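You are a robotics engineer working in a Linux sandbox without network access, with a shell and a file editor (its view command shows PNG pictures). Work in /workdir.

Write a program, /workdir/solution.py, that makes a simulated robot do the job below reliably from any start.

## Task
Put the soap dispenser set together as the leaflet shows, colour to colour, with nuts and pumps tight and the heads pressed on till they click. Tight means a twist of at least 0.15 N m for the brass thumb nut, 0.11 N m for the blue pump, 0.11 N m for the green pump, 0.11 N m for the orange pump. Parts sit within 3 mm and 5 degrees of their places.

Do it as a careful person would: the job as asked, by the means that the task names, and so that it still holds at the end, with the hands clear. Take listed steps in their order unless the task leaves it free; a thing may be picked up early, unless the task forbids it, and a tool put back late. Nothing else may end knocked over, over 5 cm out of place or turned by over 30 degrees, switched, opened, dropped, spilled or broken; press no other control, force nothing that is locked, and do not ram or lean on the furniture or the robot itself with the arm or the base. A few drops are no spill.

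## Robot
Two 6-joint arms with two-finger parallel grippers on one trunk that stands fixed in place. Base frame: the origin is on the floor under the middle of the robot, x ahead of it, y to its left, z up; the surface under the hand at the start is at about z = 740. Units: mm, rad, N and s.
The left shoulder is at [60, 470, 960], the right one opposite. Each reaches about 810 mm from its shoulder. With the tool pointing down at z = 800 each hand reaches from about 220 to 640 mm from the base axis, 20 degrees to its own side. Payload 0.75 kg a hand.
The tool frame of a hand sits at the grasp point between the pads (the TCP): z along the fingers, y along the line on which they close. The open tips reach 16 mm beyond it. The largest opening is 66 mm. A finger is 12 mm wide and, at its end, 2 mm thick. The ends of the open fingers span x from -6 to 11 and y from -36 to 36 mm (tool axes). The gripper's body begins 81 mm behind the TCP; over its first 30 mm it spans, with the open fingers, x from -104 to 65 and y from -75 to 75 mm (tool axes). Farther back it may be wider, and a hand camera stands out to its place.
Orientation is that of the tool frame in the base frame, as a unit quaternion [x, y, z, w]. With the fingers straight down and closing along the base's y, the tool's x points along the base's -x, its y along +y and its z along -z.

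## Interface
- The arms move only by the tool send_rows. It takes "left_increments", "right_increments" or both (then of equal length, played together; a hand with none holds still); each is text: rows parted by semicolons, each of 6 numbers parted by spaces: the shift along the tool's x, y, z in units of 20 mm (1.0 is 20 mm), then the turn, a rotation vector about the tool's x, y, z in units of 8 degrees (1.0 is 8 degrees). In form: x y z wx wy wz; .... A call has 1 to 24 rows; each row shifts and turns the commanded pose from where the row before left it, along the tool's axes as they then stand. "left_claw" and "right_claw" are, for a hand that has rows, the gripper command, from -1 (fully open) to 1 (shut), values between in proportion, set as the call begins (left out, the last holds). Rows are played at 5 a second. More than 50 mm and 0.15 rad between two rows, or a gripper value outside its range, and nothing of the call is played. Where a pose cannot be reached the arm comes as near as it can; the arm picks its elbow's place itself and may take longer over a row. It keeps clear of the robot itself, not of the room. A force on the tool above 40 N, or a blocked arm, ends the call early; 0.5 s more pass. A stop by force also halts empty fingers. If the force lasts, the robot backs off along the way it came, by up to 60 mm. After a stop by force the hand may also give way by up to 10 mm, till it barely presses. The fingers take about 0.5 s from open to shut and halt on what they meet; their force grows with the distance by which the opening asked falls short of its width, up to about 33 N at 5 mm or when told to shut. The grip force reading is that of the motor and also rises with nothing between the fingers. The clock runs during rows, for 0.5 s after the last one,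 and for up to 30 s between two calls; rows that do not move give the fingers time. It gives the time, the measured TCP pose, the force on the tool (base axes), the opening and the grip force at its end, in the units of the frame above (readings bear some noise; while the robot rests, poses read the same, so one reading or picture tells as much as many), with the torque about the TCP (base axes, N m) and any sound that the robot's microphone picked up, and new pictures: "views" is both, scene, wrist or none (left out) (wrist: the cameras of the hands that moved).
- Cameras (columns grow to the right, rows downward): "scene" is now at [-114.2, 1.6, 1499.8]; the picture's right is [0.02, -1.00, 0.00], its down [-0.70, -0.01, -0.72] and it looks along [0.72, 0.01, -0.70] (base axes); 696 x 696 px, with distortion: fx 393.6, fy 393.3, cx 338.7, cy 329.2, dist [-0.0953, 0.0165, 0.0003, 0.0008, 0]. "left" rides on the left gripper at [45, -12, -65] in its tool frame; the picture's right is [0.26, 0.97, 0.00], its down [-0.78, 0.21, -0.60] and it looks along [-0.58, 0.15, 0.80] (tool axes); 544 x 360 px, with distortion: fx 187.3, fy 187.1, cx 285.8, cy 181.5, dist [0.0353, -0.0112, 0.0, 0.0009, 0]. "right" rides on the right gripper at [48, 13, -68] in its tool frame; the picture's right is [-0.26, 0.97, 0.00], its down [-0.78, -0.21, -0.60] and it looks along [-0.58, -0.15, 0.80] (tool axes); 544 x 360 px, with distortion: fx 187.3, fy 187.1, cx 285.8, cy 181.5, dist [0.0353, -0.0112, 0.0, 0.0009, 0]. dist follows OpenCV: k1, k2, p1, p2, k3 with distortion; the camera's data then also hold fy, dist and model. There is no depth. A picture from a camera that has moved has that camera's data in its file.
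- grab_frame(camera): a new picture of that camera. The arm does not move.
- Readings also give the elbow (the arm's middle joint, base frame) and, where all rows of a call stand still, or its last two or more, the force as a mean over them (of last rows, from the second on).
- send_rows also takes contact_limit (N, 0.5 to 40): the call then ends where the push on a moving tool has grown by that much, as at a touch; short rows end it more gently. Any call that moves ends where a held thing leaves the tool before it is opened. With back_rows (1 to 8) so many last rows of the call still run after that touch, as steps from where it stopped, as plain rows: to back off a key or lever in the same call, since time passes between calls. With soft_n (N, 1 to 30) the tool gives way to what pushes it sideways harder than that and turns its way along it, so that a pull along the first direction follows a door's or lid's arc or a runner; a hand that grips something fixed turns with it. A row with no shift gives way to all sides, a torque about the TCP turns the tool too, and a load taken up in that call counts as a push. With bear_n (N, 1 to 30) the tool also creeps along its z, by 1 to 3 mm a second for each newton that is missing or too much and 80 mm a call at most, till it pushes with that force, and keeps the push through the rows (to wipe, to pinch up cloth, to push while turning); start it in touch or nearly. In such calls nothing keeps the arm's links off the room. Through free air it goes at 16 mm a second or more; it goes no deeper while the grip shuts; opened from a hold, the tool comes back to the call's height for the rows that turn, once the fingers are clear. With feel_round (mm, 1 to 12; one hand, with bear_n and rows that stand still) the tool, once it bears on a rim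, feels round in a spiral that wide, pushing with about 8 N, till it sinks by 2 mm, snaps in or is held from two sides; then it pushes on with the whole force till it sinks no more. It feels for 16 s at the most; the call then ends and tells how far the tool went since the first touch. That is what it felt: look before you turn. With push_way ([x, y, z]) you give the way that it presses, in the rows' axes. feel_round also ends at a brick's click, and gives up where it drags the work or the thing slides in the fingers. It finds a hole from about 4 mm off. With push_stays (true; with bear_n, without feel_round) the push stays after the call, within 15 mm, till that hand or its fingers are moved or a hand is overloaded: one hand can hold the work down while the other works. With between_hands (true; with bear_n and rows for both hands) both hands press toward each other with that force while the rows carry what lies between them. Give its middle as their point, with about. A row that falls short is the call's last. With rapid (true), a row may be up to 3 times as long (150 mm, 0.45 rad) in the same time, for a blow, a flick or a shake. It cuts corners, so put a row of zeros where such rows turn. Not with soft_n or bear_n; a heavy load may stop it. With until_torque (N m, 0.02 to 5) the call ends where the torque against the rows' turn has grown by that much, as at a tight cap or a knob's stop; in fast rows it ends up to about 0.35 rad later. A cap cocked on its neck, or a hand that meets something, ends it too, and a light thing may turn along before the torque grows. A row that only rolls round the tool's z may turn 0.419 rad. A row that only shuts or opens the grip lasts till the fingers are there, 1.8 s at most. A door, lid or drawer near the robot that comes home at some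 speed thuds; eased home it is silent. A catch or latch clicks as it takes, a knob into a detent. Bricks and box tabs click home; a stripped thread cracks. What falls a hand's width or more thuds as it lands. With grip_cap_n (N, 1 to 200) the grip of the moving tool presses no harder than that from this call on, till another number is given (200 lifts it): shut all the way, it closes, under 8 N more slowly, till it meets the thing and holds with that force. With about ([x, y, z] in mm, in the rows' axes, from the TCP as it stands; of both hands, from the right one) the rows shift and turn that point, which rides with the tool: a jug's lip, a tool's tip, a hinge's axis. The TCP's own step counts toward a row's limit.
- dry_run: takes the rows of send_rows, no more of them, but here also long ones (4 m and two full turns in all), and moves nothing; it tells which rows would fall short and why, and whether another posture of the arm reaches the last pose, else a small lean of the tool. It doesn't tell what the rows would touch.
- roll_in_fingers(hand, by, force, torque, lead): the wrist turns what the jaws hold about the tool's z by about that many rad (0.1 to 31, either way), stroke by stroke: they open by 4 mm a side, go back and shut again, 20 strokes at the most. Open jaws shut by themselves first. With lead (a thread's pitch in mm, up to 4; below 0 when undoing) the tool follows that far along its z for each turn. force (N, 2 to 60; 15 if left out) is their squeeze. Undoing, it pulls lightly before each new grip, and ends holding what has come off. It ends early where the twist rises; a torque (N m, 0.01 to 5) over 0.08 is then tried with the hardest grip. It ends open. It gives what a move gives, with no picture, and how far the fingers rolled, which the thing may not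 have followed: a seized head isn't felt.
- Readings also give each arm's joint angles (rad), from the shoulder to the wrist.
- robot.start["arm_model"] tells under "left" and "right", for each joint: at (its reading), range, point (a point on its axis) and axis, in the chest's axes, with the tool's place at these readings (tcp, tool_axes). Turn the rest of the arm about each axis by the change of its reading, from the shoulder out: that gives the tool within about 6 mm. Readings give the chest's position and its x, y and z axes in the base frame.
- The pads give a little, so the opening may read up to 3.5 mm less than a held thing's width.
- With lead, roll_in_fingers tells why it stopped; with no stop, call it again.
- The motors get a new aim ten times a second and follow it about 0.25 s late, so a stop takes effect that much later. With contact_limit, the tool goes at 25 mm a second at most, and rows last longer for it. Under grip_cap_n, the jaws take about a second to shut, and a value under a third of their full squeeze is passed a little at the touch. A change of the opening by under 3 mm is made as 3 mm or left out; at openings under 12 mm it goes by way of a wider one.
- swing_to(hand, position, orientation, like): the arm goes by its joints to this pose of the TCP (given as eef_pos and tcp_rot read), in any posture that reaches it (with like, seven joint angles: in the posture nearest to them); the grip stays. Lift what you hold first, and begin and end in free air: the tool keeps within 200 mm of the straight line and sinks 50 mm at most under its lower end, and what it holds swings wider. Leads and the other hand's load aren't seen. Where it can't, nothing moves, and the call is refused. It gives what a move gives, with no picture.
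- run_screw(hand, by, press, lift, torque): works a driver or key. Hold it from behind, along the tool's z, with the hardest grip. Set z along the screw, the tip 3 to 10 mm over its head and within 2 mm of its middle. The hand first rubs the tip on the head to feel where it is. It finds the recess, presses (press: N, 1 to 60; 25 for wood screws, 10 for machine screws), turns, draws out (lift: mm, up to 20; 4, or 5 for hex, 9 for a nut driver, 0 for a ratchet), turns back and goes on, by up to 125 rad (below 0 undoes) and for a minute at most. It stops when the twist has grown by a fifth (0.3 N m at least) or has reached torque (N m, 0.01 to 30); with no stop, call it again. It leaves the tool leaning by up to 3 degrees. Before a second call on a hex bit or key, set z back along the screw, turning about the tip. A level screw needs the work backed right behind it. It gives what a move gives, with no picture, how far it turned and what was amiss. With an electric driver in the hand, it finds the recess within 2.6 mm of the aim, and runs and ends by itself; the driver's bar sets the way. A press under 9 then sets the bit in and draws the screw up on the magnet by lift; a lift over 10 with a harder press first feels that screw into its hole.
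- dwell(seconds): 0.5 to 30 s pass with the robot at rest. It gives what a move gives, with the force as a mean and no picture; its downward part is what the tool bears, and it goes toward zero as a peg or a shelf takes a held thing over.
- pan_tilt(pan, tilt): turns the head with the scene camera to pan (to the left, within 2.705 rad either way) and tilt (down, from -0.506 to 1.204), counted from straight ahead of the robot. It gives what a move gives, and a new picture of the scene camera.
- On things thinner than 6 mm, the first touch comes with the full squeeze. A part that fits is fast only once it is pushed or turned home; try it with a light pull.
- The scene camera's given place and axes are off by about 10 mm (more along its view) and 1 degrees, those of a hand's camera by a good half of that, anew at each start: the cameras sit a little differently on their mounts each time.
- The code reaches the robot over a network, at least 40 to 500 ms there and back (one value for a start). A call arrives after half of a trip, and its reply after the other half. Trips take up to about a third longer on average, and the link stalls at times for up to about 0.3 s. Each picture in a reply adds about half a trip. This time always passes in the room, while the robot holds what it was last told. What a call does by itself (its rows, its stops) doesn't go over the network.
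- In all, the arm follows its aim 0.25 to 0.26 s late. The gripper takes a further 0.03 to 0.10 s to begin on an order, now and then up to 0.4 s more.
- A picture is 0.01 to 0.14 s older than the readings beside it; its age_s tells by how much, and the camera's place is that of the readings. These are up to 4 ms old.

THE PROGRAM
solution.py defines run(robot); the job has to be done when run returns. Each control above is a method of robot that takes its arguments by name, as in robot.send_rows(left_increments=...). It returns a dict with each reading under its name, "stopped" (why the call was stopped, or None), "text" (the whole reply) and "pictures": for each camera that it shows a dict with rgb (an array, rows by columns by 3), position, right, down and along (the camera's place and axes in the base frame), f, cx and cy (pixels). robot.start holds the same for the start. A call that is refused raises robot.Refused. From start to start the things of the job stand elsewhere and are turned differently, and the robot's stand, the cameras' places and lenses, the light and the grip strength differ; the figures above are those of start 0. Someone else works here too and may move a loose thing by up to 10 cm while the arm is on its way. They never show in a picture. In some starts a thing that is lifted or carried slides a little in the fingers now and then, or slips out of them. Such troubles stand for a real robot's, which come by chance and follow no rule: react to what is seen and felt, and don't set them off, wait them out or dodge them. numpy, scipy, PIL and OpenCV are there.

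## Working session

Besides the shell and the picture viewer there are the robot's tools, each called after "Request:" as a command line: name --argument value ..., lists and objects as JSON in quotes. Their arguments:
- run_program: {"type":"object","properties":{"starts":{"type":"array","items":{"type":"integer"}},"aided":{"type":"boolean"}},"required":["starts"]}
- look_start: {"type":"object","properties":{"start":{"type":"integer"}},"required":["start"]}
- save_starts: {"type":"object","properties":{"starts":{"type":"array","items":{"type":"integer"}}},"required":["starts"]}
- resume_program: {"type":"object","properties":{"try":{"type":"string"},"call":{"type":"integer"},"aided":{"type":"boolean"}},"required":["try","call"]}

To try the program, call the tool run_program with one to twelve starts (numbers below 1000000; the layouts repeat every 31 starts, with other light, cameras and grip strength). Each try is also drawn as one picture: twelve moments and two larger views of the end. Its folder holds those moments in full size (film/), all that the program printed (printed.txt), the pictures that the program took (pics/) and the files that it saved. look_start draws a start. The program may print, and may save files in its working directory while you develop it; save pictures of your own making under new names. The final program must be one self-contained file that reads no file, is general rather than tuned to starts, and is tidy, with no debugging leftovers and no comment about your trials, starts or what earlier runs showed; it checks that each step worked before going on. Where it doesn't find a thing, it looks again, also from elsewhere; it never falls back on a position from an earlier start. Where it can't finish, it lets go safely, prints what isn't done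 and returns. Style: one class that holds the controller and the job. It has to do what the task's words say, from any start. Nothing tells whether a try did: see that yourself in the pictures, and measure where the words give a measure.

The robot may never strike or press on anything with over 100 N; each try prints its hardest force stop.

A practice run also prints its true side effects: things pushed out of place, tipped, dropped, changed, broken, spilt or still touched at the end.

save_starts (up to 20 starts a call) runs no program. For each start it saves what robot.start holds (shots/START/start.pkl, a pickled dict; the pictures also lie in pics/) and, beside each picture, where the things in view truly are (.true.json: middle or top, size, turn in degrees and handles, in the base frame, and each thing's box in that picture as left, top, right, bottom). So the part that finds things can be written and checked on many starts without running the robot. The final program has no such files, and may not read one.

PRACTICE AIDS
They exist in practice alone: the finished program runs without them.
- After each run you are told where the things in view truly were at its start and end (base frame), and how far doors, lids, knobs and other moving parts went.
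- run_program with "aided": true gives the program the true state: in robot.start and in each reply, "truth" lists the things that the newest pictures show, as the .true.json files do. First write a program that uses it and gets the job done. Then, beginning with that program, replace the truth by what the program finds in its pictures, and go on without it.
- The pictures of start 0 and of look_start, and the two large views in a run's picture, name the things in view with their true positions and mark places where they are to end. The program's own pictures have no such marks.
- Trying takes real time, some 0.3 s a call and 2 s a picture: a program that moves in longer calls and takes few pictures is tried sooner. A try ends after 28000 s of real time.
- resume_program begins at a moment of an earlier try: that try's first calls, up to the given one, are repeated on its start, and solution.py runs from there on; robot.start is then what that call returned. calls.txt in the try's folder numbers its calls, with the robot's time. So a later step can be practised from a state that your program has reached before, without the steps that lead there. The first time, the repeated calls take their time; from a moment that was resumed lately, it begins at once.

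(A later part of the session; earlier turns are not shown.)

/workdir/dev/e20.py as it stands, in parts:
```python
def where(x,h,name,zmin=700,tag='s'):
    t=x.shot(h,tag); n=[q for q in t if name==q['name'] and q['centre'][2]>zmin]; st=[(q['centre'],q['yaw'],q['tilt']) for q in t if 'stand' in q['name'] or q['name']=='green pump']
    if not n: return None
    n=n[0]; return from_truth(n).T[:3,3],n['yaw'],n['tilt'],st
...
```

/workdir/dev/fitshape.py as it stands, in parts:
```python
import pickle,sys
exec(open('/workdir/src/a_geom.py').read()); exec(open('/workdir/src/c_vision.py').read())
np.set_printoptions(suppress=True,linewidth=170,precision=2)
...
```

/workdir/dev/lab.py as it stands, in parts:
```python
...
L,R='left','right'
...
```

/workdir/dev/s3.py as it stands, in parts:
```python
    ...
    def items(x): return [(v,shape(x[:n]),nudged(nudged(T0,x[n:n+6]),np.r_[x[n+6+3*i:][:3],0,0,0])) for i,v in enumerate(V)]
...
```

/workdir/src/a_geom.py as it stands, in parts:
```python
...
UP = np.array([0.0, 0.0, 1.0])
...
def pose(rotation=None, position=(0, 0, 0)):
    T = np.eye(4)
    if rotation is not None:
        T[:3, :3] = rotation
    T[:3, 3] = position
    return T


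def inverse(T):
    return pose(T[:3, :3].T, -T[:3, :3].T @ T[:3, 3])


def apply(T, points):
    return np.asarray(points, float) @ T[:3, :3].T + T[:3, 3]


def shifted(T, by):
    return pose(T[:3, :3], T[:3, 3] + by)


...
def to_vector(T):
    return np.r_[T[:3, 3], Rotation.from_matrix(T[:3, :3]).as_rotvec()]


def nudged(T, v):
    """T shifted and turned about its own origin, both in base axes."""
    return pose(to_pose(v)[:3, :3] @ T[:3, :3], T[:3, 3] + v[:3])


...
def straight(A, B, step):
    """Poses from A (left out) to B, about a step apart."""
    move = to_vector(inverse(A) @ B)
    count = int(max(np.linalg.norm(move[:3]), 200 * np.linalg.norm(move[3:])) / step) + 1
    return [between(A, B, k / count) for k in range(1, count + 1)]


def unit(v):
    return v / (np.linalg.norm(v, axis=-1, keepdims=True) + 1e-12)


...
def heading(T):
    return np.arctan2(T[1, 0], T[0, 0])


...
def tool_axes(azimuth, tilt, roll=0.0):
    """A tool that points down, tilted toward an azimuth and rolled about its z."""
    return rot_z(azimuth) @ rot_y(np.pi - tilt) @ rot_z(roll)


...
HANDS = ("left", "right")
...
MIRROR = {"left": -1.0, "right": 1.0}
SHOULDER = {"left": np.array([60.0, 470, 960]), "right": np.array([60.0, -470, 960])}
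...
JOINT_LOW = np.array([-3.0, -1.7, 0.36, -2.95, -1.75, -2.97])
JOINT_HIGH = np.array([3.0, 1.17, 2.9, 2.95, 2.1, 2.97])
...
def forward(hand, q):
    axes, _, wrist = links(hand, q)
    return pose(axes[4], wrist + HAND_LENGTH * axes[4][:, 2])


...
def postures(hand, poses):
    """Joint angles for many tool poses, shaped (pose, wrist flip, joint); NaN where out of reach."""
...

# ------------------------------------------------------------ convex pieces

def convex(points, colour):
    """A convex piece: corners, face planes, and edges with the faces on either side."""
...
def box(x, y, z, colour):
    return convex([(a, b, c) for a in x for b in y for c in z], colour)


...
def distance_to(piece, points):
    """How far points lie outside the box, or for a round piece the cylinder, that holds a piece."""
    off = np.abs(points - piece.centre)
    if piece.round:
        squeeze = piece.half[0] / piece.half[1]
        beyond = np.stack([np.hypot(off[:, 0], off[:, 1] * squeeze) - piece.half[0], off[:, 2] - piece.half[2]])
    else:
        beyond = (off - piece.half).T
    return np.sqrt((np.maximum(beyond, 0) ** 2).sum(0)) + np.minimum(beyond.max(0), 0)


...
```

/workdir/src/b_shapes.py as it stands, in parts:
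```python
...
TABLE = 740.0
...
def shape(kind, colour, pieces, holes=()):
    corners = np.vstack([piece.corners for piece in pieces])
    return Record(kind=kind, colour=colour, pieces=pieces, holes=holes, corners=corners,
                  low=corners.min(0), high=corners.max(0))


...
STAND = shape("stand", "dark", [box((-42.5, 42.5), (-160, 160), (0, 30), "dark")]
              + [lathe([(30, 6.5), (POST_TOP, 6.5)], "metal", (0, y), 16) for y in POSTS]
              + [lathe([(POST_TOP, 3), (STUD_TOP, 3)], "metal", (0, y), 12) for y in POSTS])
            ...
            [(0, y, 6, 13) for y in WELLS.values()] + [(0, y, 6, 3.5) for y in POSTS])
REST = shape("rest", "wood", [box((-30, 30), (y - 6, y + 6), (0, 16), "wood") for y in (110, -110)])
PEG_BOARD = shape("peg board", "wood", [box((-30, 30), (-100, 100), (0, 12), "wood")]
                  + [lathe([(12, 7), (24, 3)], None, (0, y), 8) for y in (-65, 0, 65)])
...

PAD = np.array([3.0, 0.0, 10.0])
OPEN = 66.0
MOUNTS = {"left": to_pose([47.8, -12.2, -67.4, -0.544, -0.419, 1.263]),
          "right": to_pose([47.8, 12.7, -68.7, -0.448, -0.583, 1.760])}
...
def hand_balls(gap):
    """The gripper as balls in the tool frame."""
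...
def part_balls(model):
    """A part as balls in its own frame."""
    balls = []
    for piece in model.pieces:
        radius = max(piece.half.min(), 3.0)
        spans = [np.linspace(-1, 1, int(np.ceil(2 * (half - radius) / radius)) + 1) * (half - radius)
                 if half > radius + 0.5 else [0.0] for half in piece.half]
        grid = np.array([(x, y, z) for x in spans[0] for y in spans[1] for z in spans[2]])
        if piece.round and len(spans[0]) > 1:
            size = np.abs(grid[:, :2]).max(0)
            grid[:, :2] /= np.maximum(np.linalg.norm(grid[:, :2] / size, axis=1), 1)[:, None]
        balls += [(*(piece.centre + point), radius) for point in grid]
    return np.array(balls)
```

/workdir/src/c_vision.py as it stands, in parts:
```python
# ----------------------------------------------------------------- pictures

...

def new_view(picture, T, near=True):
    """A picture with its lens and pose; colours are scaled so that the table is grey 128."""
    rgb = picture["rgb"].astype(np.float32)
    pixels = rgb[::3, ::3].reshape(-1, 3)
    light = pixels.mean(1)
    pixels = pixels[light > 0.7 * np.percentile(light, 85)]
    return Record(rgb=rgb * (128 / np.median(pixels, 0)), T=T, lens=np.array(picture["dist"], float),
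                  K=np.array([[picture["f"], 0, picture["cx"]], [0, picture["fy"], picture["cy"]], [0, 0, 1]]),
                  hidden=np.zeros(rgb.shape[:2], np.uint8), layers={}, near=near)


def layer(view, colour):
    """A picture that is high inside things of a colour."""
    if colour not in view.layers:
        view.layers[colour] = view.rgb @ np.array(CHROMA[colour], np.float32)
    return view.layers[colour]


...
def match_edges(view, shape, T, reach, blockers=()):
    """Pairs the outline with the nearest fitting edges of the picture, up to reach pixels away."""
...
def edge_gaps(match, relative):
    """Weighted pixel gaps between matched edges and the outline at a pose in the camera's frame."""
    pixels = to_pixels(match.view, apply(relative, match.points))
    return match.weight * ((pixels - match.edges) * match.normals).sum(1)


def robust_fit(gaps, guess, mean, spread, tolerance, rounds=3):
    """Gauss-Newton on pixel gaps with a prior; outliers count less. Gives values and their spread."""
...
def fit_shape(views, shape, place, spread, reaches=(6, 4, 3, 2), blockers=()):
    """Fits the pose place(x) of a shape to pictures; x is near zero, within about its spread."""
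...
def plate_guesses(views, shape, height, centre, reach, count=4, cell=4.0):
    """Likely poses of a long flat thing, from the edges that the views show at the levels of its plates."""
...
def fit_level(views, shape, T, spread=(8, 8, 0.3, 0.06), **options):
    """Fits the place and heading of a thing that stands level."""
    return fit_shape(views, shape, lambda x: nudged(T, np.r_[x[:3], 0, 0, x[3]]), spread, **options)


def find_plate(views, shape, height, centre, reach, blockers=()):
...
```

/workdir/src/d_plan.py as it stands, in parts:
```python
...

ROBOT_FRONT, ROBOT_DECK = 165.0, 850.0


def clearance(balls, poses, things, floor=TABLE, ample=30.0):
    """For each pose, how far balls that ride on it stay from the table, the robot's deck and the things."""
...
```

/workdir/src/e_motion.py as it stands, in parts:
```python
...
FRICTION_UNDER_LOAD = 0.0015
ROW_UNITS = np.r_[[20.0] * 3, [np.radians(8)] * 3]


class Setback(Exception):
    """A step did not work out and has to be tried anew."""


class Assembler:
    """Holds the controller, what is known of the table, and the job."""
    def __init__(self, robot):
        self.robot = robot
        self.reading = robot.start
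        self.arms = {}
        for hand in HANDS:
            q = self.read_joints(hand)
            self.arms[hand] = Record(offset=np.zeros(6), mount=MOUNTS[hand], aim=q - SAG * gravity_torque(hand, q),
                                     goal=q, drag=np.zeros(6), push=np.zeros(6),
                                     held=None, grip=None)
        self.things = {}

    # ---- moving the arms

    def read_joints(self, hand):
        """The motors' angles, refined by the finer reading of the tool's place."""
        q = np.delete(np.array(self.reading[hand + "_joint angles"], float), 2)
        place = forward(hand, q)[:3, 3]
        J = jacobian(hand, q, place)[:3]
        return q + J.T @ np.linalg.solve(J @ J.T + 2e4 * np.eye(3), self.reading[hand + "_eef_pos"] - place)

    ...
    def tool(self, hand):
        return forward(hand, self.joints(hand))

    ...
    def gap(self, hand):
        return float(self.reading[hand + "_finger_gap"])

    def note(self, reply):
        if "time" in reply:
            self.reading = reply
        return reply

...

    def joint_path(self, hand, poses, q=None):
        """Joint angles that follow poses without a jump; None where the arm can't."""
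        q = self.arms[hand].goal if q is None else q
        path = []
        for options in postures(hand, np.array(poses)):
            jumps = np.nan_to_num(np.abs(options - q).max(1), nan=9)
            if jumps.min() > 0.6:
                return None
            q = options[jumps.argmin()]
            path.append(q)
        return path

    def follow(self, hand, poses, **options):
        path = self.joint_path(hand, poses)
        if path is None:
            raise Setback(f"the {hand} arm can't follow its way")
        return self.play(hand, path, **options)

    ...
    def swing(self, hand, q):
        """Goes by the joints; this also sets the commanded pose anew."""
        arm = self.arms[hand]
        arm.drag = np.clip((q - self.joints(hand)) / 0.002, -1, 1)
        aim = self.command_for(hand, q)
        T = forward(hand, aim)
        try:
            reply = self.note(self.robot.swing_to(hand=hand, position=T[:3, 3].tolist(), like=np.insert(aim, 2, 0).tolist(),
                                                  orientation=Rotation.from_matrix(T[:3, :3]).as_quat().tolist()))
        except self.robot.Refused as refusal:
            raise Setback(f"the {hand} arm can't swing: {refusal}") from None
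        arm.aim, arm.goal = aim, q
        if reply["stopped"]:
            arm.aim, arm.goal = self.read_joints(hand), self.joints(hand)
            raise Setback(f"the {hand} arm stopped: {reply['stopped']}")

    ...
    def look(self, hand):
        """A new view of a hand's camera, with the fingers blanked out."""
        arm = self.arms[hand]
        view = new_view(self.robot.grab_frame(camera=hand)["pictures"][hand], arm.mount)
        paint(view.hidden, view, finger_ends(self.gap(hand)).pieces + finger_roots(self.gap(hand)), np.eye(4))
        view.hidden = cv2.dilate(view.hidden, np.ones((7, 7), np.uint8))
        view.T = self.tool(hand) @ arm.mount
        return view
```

```bash
cd /workdir && python3 - <<'E'
s=open('src/b_shapes.py').read()
s=s.replace('''REST = shape("rest", "wood", [box((-30, 30), (y - 6, y + 6), (0, 16), "wood") for y in (110, -110)])''',
'''REST = shape("rest", "wood", [box((-30, 30), (y - 6, y + 6), (0, 16), "wood") for y in (110, -110)]
             + [box((-6, 6), (-104, 104), (0, 4), "wood")])''')
s=s.replace('''
PAD = np.array''','''LEAFLET = shape("leaflet", "white", [convex([(x + dx, y, z) for x, z in ((0, 0), (134, 265)) for dx in (0, 2)
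                                             for y in (-210, 210)], "white")])

PAD = np.array''')
s=s.replace('''        spans = [np.linspace(-1, 1, int(np.ceil(2 * (half - radius) / radius)) + 1) * (half - radius)''','''        apart = max(radius, piece.half.max() / 11)
        spans = [np.linspace(-1, 1, int(np.ceil(2 * (half - radius) / apart)) + 1) * (half - radius)''')
open('src/b_shapes.py','w').write(s)
s=open('src/a_geom.py').read()
s=s.replace('''    """How far points lie outside the box, or for a round piece the cylinder, that holds a piece."""
''','''    """About how far points lie outside a piece; a round one counts as the cylinder that holds it."""
''')
s=s.replace('''    return np.sqrt((np.maximum(beyond, 0) ** 2).sum(0)) + np.minimum(beyond.max(0), 0)
''','''    distance = np.sqrt((np.maximum(beyond, 0) ** 2).sum(0)) + np.minimum(beyond.max(0), 0)
    if not piece.round and np.abs(piece.planes[:, :3]).max(1).min() < 0.999:
        distance = np.maximum(distance, (points @ piece.planes[:, :3].T + piece.planes[:, 3]).max(1))
    return distance
''')
s=s.replace('''# ------------------------------------------------------------ convex pieces
''','''def joint_path(hand, poses, q):
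    """Joint angles that follow poses from q on without a jump; None where the arm can't."""
    path = []
    for options in postures(hand, np.array(poses)):
        jumps = np.nan_to_num(np.abs(options - q).max(1), nan=9)
        if jumps.min() > 0.6:
            return None
        q = options[jumps.argmin()]
        path.append(q)
    return path


# ------------------------------------------------------------ convex pieces
''')
open('src/a_geom.py','w').write(s)
s=open('src/e_motion.py').read()
a=s.index("    def joint_path("); b=s.index("    def follow(")
s=s[:a]+s[b:]
s=s.replace("path = self.joint_path(hand, poses)","path = joint_path(hand, poses, self.arms[hand].goal)")
s=s.replace('''class Setback(Exception):
    """A step did not work out and has to be tried anew."""


''','''''').replace("ROW_UNITS = np.r_[[20.0] * 3, [np.radians(8)] * 3]\n","ROW_UNITS = np.r_[[20.0] * 3, [np.radians(8)] * 3]\nSetback = RuntimeError\n")
s=s.replace("        self.things = {}\n","        self.things = {}\n        self.floor = TABLE + 125\n")
s+='''
    def obstacles(self, *left_out):
        """What stands on the table, but for what a hand holds and the names that are left out."""
        held = [arm.held for arm in self.arms.values()]
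        return [thing for name, thing in self.things.items() if name not in held and name not in left_out]

    def balls(self, hand):
        """The hand with what it holds."""
        arm = self.arms[hand]
        balls = hand_balls(round(self.gap(hand)))
        return np.vstack([balls, carried(self.things[arm.held].shape, arm.grip)]) if arm.held else balls

    def travel(self, hand, q):
        """Swings to joint angles by a way that is free."""
        way = route(hand, self.arms[hand].goal, q, self.balls(hand), self.obstacles(), self.floor)
        if way is None:
            raise Setback(f"the {hand} arm has no free way")
        for stop in way:
            start = self.arms[hand].goal
            for piece in np.linspace(start, stop, int(np.abs((stop - start) * SWEEP).max()) + 2)[1:]:
                self.swing(hand, piece)

    def park(self, hand):
        if np.abs(self.arms[hand].goal - PARKED).max() > 0.05:
            self.travel(hand, PARKED)
'''
open('src/e_motion.py','w').write(s)
s=open('src/d_plan.py').read()
s=s.replace("ROBOT_FRONT, ROBOT_DECK = 165.0, 850.0\n","""ROBOT_FRONT, ROBOT_DECK = 165.0, 850.0
PARKED = np.array([-0.2, -0.25, 1.6, 0.0, 1.4, 0.0])
SWEEP = np.array([1.1, 1.0, 0.8, 0.6, 0.7, 0.3])
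""")
s+='''def carried(shape, grip):
    """The balls of a held part in the tool frame."""
    balls = part_balls(shape)
    return np.c_[apply(grip, balls[:, :3]), balls[:, 3]]


def awkwardness(q):
    """A cost of postures near full stretch, a straight wrist or a joint's end; infinite where out of reach."""
    margin = np.minimum(q - JOINT_LOW, JOINT_HIGH - q)[..., 3:].min(-1)
    cost = (8 * np.maximum(1.0 - q[..., 2], 0) + 8 * np.maximum(0.35 - np.abs(q[..., 4]), 0)
            + 15 * np.maximum(0.2 - margin, 0) + 0.1 * np.abs(q[..., 3]) + 0.05 * np.abs(q[..., 5]))
    return np.nan_to_num(cost, nan=np.inf)


def rate(hand, poses, balls, things, floor=TABLE, least=1.5):
    """The best posture for each tool pose, and a cost that is infinite where it is out of reach or not free."""
    options = postures(hand, poses)
    costs = awkwardness(options)
    row, flip = np.arange(len(poses)), costs.argmin(1)
    cost = costs[row, flip]
    able = np.flatnonzero(np.isfinite(cost))
    for some in np.split(able, np.arange(1000, len(able), 1000)) if len(able) else ():
        room = clearance(balls, poses[some], things, floor)
        cost[some] += np.where(room < least, np.inf, 15 / np.maximum(room + 1, 1))
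    return options[row, flip], cost


def raised(hand, q, rise):
    """A posture like q with the tool higher up, and nearer to the shoulder if it has to be."""
    T = forward(hand, q)
    inward = unit((SHOULDER[hand] - T[:3, 3]) * [1, 1, 0])
    for share in (0, 0.3, 0.7):
        path = joint_path(hand, straight(T, shifted(T, rise * (UP + share * inward)), 25), q)
        if path and path[-1][2] > min(q[2], 0.6):
            return path[-1]
    return np.maximum(q - [0, rise / 450, 0, 0, 0, 0], JOINT_LOW)


def route(hand, start, goal, balls, things, floor=TABLE):
    """Postures to swing through from one to another, no higher than need be; None if there is no free way."""
    def room(stops):
        steps = [np.linspace(a, b, int(np.abs((b - a) * SWEEP).max() / 0.04) + 2) for a, b in zip(stops, stops[1:])]
        return clearance(balls, np.array([forward(hand, q) for q in np.vstack(steps)]), things, floor).min()

    needs = [min(room([q, q]) - 2, 20) for q in (start, goal)]
    if room([start, goal]) >= min(needs) and (min(needs) >= 16 or np.abs(goal - start).max() < 0.3):
        return [goal]
    ends = [[], []]
    for rise in (30, 60, 100, 150, 210, 280):
        for side, q in enumerate((start, goal)):
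            high = raised(hand, q, rise)
            if room([q, high]) >= needs[side]:
                ends[side].append(high)
        for way in ([*ends[0][-1:], goal], [*ends[1][-1:], goal], [*ends[0][-1:], *ends[1][-1:], goal]):
            high = ([start] * (len(way) < 3) + way)[:2 + (len(way) < 3)]
            if len(way) > 1 and room([start] + way) >= min(needs) and room(high) >= 16:
                return way
    return None


def aimed_at(target, distance, azimuths, tilts, rolls):
    """Tool poses that point at a target, from angles in degrees."""
    axes = [tool_axes(*np.radians([a, t, r])) for a in azimuths for t in tilts for r in rolls]
    return np.array([pose(R, target - distance * R[:, 2]) for R in axes])


'''
open('src/d_plan.py','w').write(s)
E
cat > src/f_survey.py <<'E'

    # ---- finding the stand, calibrating and surveying

    def find_stand(self):
        """Finds the stand roughly with the head's camera."""
        for pan, tilt in ((0, 0.85), (0.3, 0.75), (-0.3, 0.75)):
            picture = self.note(self.robot.pan_tilt(pan=pan, tilt=tilt))["pictures"]["scene"]
            axes = np.array([picture[name] for name in ("right", "down", "along")]).T
            view = new_view(picture, pose(axes, picture["position"]), near=False)
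            fit = find_plate([view], STAND, TABLE, *WORKSPACE)
            if fit.share > 0.4:
                self.things["stand"] = Record(shape=STAND, T=fit.T)
                self.things["leaflet"] = Record(shape=LEAFLET, T=find_leaflet(view, fit.T))
                return
        raise Setback("the stand is not to be seen")

    def view_stand(self, hand, count=8):
        """Views of the stand from postures that differ as much as they can, each with the stand's edges in it."""
        stand = self.things["stand"].T
        target = apply(stand, (0, -40 * MIRROR[hand], 30))
        poses = aimed_at(target, 215, range(-180, 180, 20), (5, 20, 35, 50), range(-180, 180, 45))
        q, cost = rate(hand, poses, hand_balls(OPEN), self.obstacles(), self.floor, least=25)
        q, poses = q[cost < 3], poses[cost < 3]
        marks = np.c_[q * [5, 3, 3, 0.8, 1.5, 0.7], 3 * poses[:, :2, 2]]
        chosen = [np.argmax(np.linalg.norm(marks - marks.mean(0), axis=1))]
        while len(chosen) < count:
            chosen.append(np.argmax(np.linalg.norm(marks[:, None] - marks[chosen], axis=2).min(1)))
        views = []
        for view in self.tour(hand, q[chosen]):
            rough = max((fit_shape([view], STAND, lambda x: nudged(T, x), (12, 12, 12, 0.05, 0.05, 0.05), (9, 6, 4, 3, 2))
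                         for T in plate_guesses([view], STAND, TABLE, stand[:2, 3], (70, 70))), key=lambda fit: fit.share)
            view.match = match_edges(view, STAND, rough.T, 2) if rough.share > 0.35 else None
            views.append(view)
        return views

    def tour(self, hand, stops):
        """Views from postures, the nearest one next; those that can't be got at are left out."""
        stops = list(stops)
        while stops:
            q = stops.pop(np.argmin([np.abs((q - self.arms[hand].goal) * SWEEP).sum() for q in stops]))
            try:
                self.travel(hand, q)
            except Setback:
                continue
            yield self.look(hand)

    def calibrate(self, views):
        """Fits both arms' joint offsets and camera mounts, and the stand's pose, to views of the stand."""
        first = self.things["stand"].T

        def unpack(x):
            return ({hand: (x[at:at + 6], nudged(MOUNTS[hand], x[at + 6:at + 12])) for hand, at in zip(HANDS, (3, 15))},
                    nudged(first, np.r_[x[:2], 0, 0, 0, x[2]]))

        def gaps(x):
            arms, stand = unpack(x)
            return np.concatenate([edge_gaps(view.match, inverse(camera_pose(view, *arms[view.hand])) @ stand)
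                                   for view in views if view.match])

        spread = np.r_[25, 25, 0.03, np.tile([0.015, 0.01, 0.01, 0.025, 0.025, 0.025, 5, 5, 5, 0.008, 0.008, 0.008], 2)]
        x = zero = np.zeros(len(spread))
        for tolerance, reach in ((30, 0), (8, 0), (3, 4), (1.5, 2), (1.0, 2), (0.8, 0)):
            x, _ = robust_fit(gaps, x, zero, spread, tolerance)
            arms, stand = unpack(x)
            for view in views if reach else ():
                view.T = camera_pose(view, *arms[view.hand])
                view.match = match_edges(view, STAND, stand, reach)
        for hand, arm in self.arms.items():
            arm.goal = arm.goal - arm.offset + arms[hand][0]
            arm.offset, arm.mount = arms[hand]
        leaflet = self.things["leaflet"]
        self.things["stand"].T, leaflet.T = stand, stand @ inverse(first) @ leaflet.T
        return min(fit_level([view for view in views if view.hand == hand], STAND, stand, reaches=(2,)).share
                   for hand in HANDS)

    def view_table(self, hand, spots, turn=0):
        """Views down on spots of the table, as steep as the arm can."""
        stops = []
        for spot in spots:
            toward = np.degrees(np.arctan2(*(spot - SHOULDER[hand][:2])[::-1]))
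            poses = np.vstack([aimed_at(np.r_[spot, TABLE], distance, toward + turn + np.array([0, 20, -20]),
                                        range(0, 50, 8), (0, 150, -150)) for distance in (195, 240)])
            q, cost = rate(hand, poses, hand_balls(OPEN), self.obstacles(), self.floor, least=25)
            cost += 6 * poses[:, 2, 2] + 0.02 * np.linalg.norm(poses[:, :3, 3] - np.r_[spot, TABLE], axis=1)
            stops += [q[cost.argmin()]] if np.isfinite(cost.min()) else []
        return list(self.tour(hand, stops))
E
python3 - <<'E'
s=open('/workdir/src/e_motion.py').read()
s=s.replace("""        view.T = self.tool(hand) @ arm.mount
""","""        view.hand, view.joints = hand, self.read_joints(hand)
        view.T = camera_pose(view, arm.offset, arm.mount)
""")
open('/workdir/src/e_motion.py','w').write(s)
s=open('/workdir/src/c_vision.py').read()
s=s.replace('''def layer(view''','''def camera_pose(view, offset, mount):
    return forward(view.hand, view.joints + offset) @ mount


def layer(view''')
s=s.replace('''

def new_view''','''WORKSPACE = ((480, 30), (290, 660))


def new_view''',1).replace('''0.25)}
WORKSPACE''','''0.25)}
WORKSPACE''')
s+='''def find_leaflet(view, stand):
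    """The leaflet leans behind the stand; where it isn't seen, that space is kept clear all the same."""
    guesses = [stand @ pose(None, (x, y, 0)) for x in range(150, 260, 20) for y in range(-80, 81, 20)]
    best = max((fit_level([view], LEAFLET, T, (15, 15, 0.3, 0.06), reaches=(5, 3, 2)) for T in guesses),
               key=lambda fit: fit.share)
    return best.T if best.share > 0.4 else stand @ pose(None, (170, 0, 0))


'''
open('/workdir/src/c_vision.py','w').write(s)
E
cat > mk.sh <<'E'
#!/bin/bash
cat src/[a-y]_*.py dev/cal.py dev/lab.py "$@" > solution.py
E
cat > dev/e22.py <<'E'
def run(robot):
    x=Assembler(robot); V=[]; t0=time.time()
    try:
        for h in HANDS: x.park(h)
        x.find_stand(); first=x.things['stand'].T; print(first[:3,3],x.things['leaflet'].T[:3,3])
        for h in HANDS: V+=x.view_stand(h); x.park(h)
        print([v.match is not None for v in V]); print('share',x.calibrate(V)); print(x.things['stand'].T[:3,3],np.degrees(heading(x.things['stand'].T)),x.things['leaflet'].T[:3,3])
        for h in HANDS:
            print(h,x.arms[h].offset*1000,to_vector(x.arms[h].mount)*[1,1,1,1000,1000,1000])
            V+=x.view_table(h,[np.array([a,-MIRROR[h]*b]) for a in (290,460,630) for b in (110,300,490)]); x.park(h)
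        print(len(V),time.time()-t0)
    finally:
        for v in V: v.layers={}; v.rgb=v.rgb.astype('float16'); v.match=None
        pickle.dump((V,{k:t.T for k,t in x.things.items()},x.arms),open('log.pkl','wb'))
E
./mk.sh dev/e22.py; python3 -c "
exec(open('solution.py').read())
for h in HANDS: print(forward(h,PARKED))"; grep -n -A3 '^HUES' src/c_vision.py
```

```text
[[  -0.9   -0.2    0.4  405.8]
 [  -0.2    1.     0.1  540.1]
 [  -0.4    0.    -0.9 1146.6]
 [   0.     0.     0.     1. ]]
[[  -0.9    0.2    0.4  405.8]
 [   0.2    1.    -0.1 -540.1]
 [  -0.4    0.    -0.9 1146.6]
 [   0.     0.     0.     1. ]]
6:HUES = {"blue": (200, 240, 0.45), "green": (105, 165, 0.33), "orange": (8, 29, 0.62),
7-        "brass": (36, 56, 0.55), "wood": (22, 42, 0.25)}
8-WORKSPACE = ((480, 30), (290, 660))
9-
```

Request:
run_program --starts '[2,3]' --aided true

```text
start 2: the program ran to its end; ended at 149 s after 96 calls; force stops 0; side effects: none; picture: runs/032_start2/film.png
truly, at the start (base frame, mm): neck bar middle [313.0, 50.0, 759.0], turned -90.0 degrees; blue dispenser bottle middle [396.0, 351.0, 800.0], turned 3.0 degrees; green dispenser bottle middle [271.0, 261.0, 800.0], turned -144.0 degrees; orange dispenser bottle middle [270.0, 388.0, 800.0], turned 152.0 degrees; brass thumb nut middle [453.0, 451.0, 748.0], turned -121.0 degrees; brass thumb nut middle [612.0, 96.0, 748.0], turned 17.0 degrees; blue pump middle [545.0, -73.0, 754.0], turned -104.0 degrees; blue pump head middle [264.0, -304.0, 751.0], turned -155.0 degrees; green pump middle [229.0, -151.0, 746.0], turned 72.0 degrees; green pump head middle [408.0, -236.0, 751.0], turned 3.0 degrees; orange pump middle [378.0, -113.0, 755.0], turned -130.0 degrees;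 orange pump head middle [386.0, 111.0, 751.0], turned -102.0 degrees; pump holder middle [488.0, -270.0, 794.0], turned -90.0 degrees; peg board middle [348.0, -260.0, 752.0], turned -90.0 degrees; dispenser stand middle [468.0, 50.0, 803.0], turned -90.0 degrees; bar rest middle [313.0, 50.0, 748.0], turned -90.0 degrees
truly, at the end (base frame, mm): neck bar middle [313.0, 50.0, 759.0], turned -90.0 degrees; blue dispenser bottle middle [396.0, 351.0, 800.0], turned 3.0 degrees; green dispenser bottle middle [271.0, 261.0, 800.0], turned -144.0 degrees; orange dispenser bottle middle [270.0, 388.0, 800.0], turned 152.0 degrees; brass thumb nut middle [453.0, 451.0, 748.0], turned -121.0 degrees; brass thumb nut middle [612.0, 96.0, 748.0], turned 17.0 degrees; blue pump middle [545.0, -73.0, 754.0], turned -104.0 degrees; blue pump head middle [264.0, -304.0, 751.0], turned -155.0 degrees; green pump middle [229.0, -151.0, 746.0], turned 72.0 degrees; green pump head middle [408.0, -236.0, 751.0], turned 3.0 degrees; orange pump middle [378.0, -113.0, 755.0], turned -130.0 degrees; orange pump head middle [386.0, 111.0, 751.0], turned -102.0 degrees
[483.2  53.  740.1] [701.   64.3 740.6]
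[True, True, True, True, True, True, True, True, True, True, True, True, True, True, True, True]
share 0.594177788723516
[470.1  51.1 740.1] -0.005021778463816243 [688.   59.7 740.6]
left [ 13.2  -7.8   8.  -48.7   0.9  29.1] [  50.7  -12.2  -62.  -547.4 -408.5 1263.4]
right [  6.6   4.5  -6.7 -15.7  -7.3 -18.8] [  41.2   10.   -63.5 -445.7 -581.6 1758.2]
34 97.91012215614319

start 3: the program ran to its end; ended at 123 s after 100 calls; force stops 0; side effects: none; picture: runs/032_start3/film.png
truly, at the start (base frame, mm): neck bar middle [359.0, -2.0, 759.0], turned -85.0 degrees; blue dispenser bottle middle [385.0, 362.0, 800.0], turned 165.0 degrees; green dispenser bottle middle [291.0, 230.0, 800.0], turned -59.0 degrees; orange dispenser bottle middle [440.0, 453.0, 800.0], turned 100.0 degrees; brass thumb nut middle [561.0, 63.0, 748.0], turned -33.0 degrees; brass thumb nut middle [682.0, 298.0, 748.0], turned -1.0 degrees; blue pump middle [467.0, -445.0, 754.0], turned 159.0 degrees; blue pump head middle [312.0, -312.0, 751.0], turned 105.0 degrees; green pump middle [244.0, -137.0, 754.0], turned -105.0 degrees; green pump head middle [581.0, -299.0, 751.0], turned 99.0 degrees; orange pump middle [448.0, -371.0, 758.0], turned 114.0 degrees; orange pump head middle [358.0, -211.0, 751.0], turned 98.0 degrees; bar rest middle [359.0, -2.0, 748.0], turned -85.0 degrees; dispenser stand middle [468.0, 0.0, 803.0], turned -90.0 degrees; peg board middle [347.0, -324.0, 752.0], turned -88.0 degrees; pump holder middle [490.0, -335.0, 794.0], turned -86.0 degrees
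truly, at the end (base frame, mm): neck bar middle [359.0, -2.0, 759.0], turned -85.0 degrees; blue dispenser bottle middle [385.0, 362.0, 800.0], turned 165.0 degrees; green dispenser bottle middle [291.0, 230.0, 800.0], turned -59.0 degrees; orange dispenser bottle middle [440.0, 453.0, 800.0], turned 100.0 degrees; brass thumb nut middle [561.0, 63.0, 748.0], turned -33.0 degrees; brass thumb nut middle [682.0, 298.0, 748.0], turned -1.0 degrees; blue pump middle [467.0, -445.0, 754.0], turned 159.0 degrees; blue pump head middle [312.0, -312.0, 751.0], turned 105.0 degrees; green pump middle [244.0, -137.0, 754.0], turned -105.0 degrees; green pump head middle [581.0, -299.0, 751.0], turned 99.0 degrees; orange pump middle [448.0, -371.0, 758.0], turned 114.0 degrees; orange pump head middle [358.0, -211.0, 751.0], turned 98.0 degrees; pump holder middle [490.0, -335.0, 794.0], turned -86.0 degrees
[441.3   7.9 740. ] [634.4  -2.  740. ]
[True, True, True, True, True, True, False, True, True, True, True, True, True, True, True, True]
share 0.7580483417600729
[473.    1.3 740. ] 0.07823433897149107 [666.1  -7.1 740. ]
left [-15.8  -5.9  11.5  29.1 -25.6  10.5] [  47.   -15.9  -72.6 -555.5 -411.4 1265.8]
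right [ -6.7  -2.1   4.   21.9 -31.  -21.4] [  48.4   18.7  -68.1 -451.  -577.3 1759.1]
34 85.78379368782043
```

```bash
cd /workdir && ls -la src dev && wc -l src/*.py && cat mk.sh
```

```text
dev:
total 192
drwxr-xr-x 2 agent agent 4096 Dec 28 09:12 .
drwxr-xr-x 9 agent agent 4096 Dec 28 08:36 ..
-rw-r--r-- 1 agent agent 4288 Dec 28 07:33 ba.py
-rw-r--r-- 1 agent agent  546 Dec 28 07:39 cal.py
-rw-r--r-- 1 agent agent 4754 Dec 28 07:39 ctl.py
-rw-r--r-- 1 agent agent 1187 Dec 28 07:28 e1.py
-rw-r--r-- 1 agent agent 1141 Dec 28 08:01 e10.py
-rw-r--r-- 1 agent agent 1503 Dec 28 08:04 e11.py
-rw-r--r-- 1 agent agent 1018 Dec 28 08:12 e12.py
-rw-r--r-- 1 agent agent 1956 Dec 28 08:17 e13.py
-rw-r--r-- 1 agent agent 1158 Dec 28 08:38 e14.py
-rw-r--r-- 1 agent agent 1179 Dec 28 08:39 e15.py
-rw-r--r-- 1 agent agent 1240 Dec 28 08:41 e16.py
-rw-r--r-- 1 agent agent 1808 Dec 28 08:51 e17.py
-rw-r--r-- 1 agent agent 1249 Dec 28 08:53 e18.py
-rw-r--r-- 1 agent agent  832 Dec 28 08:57 e19.py
-rw-r--r-- 1 agent agent 1072 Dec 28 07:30 e2.py
-rw-r--r-- 1 agent agent 1489 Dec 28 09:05 e20.py
-rw-r--r-- 1 agent agent  808 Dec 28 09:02 e21.py
-rw-r--r-- 1 agent agent  888 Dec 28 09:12 e22.py
-rw-r--r-- 1 agent agent  572 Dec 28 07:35 e3.py
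-rw-r--r-- 1 agent agent  950 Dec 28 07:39 e4.py
-rw-r--r-- 1 agent agent 1736 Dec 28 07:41 e5.py
-rw-r--r-- 1 agent agent 2038 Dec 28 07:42 e6.py
-rw-r--r-- 1 agent agent  799 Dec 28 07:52 e7.py
-rw-r--r-- 1 agent agent 1086 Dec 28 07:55 e8.py
-rw-r--r-- 1 agent agent 1239 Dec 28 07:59 e9.py
-rw-r--r-- 1 agent agent  963 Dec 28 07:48 f1.py
-rw-r--r-- 1 agent agent 1212 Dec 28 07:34 fitk.py
-rw-r--r-- 1 agent agent 3297 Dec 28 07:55 fitshape.py
-rw-r--r-- 1 agent agent  834 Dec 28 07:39 getcal.py
-rw-r--r-- 1 agent agent 2533 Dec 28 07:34 kin.py
-rw-r--r-- 1 agent agent 2934 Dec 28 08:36 lab.py
-rw-r--r-- 1 agent agent 1013 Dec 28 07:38 ortho.py
-rw-r--r-- 1 agent agent  185 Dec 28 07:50 s1.py
-rw-r--r-- 1 agent agent 1209 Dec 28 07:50 s2.py
-rw-r--r-- 1 agent agent 1164 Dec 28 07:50 s3.py
-rw-r--r-- 1 agent agent  699 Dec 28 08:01 sh.py
-rw-r--r-- 1 agent agent 1412 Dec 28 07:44 show.py
-rw-r--r-- 1 agent agent 1026 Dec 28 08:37 t1.py
-rw-r--r-- 1 agent agent  551 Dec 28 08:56 t2.py
-rw-r--r-- 1 agent agent  828 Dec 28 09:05 t3.py
-rw-r--r-- 1 agent agent  561 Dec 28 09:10 t4.py
-rw-r--r-- 1 agent agent 2254 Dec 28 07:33 vis.py
-rw-r--r-- 1 agent agent 4306 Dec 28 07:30 xlib.py

src:
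total 68
drwxr-xr-x 2 agent agent  4096 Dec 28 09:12 .
drwxr-xr-x 9 agent agent  4096 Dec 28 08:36 ..
-rw-r--r-- 1 agent agent 10485 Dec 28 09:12 a_geom.py
-rw-r--r-- 1 agent agent  5825 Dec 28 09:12 b_shapes.py
-rw-r--r-- 1 agent agent 13970 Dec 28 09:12 c_vision.py
-rw-r--r-- 1 agent agent  4888 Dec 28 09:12 d_plan.py
-rw-r--r-- 1 agent agent  7999 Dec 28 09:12 e_motion.py
-rw-r--r-- 1 agent agent  4837 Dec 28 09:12 f_survey.py
  277 src/a_geom.py
  114 src/b_shapes.py
  274 src/c_vision.py
   98 src/d_plan.py
  170 src/e_motion.py
   86 src/f_survey.py
 1019 total
#!/bin/bash
cat src/[a-y]_*.py dev/cal.py dev/lab.py "$@" > solution.py
```

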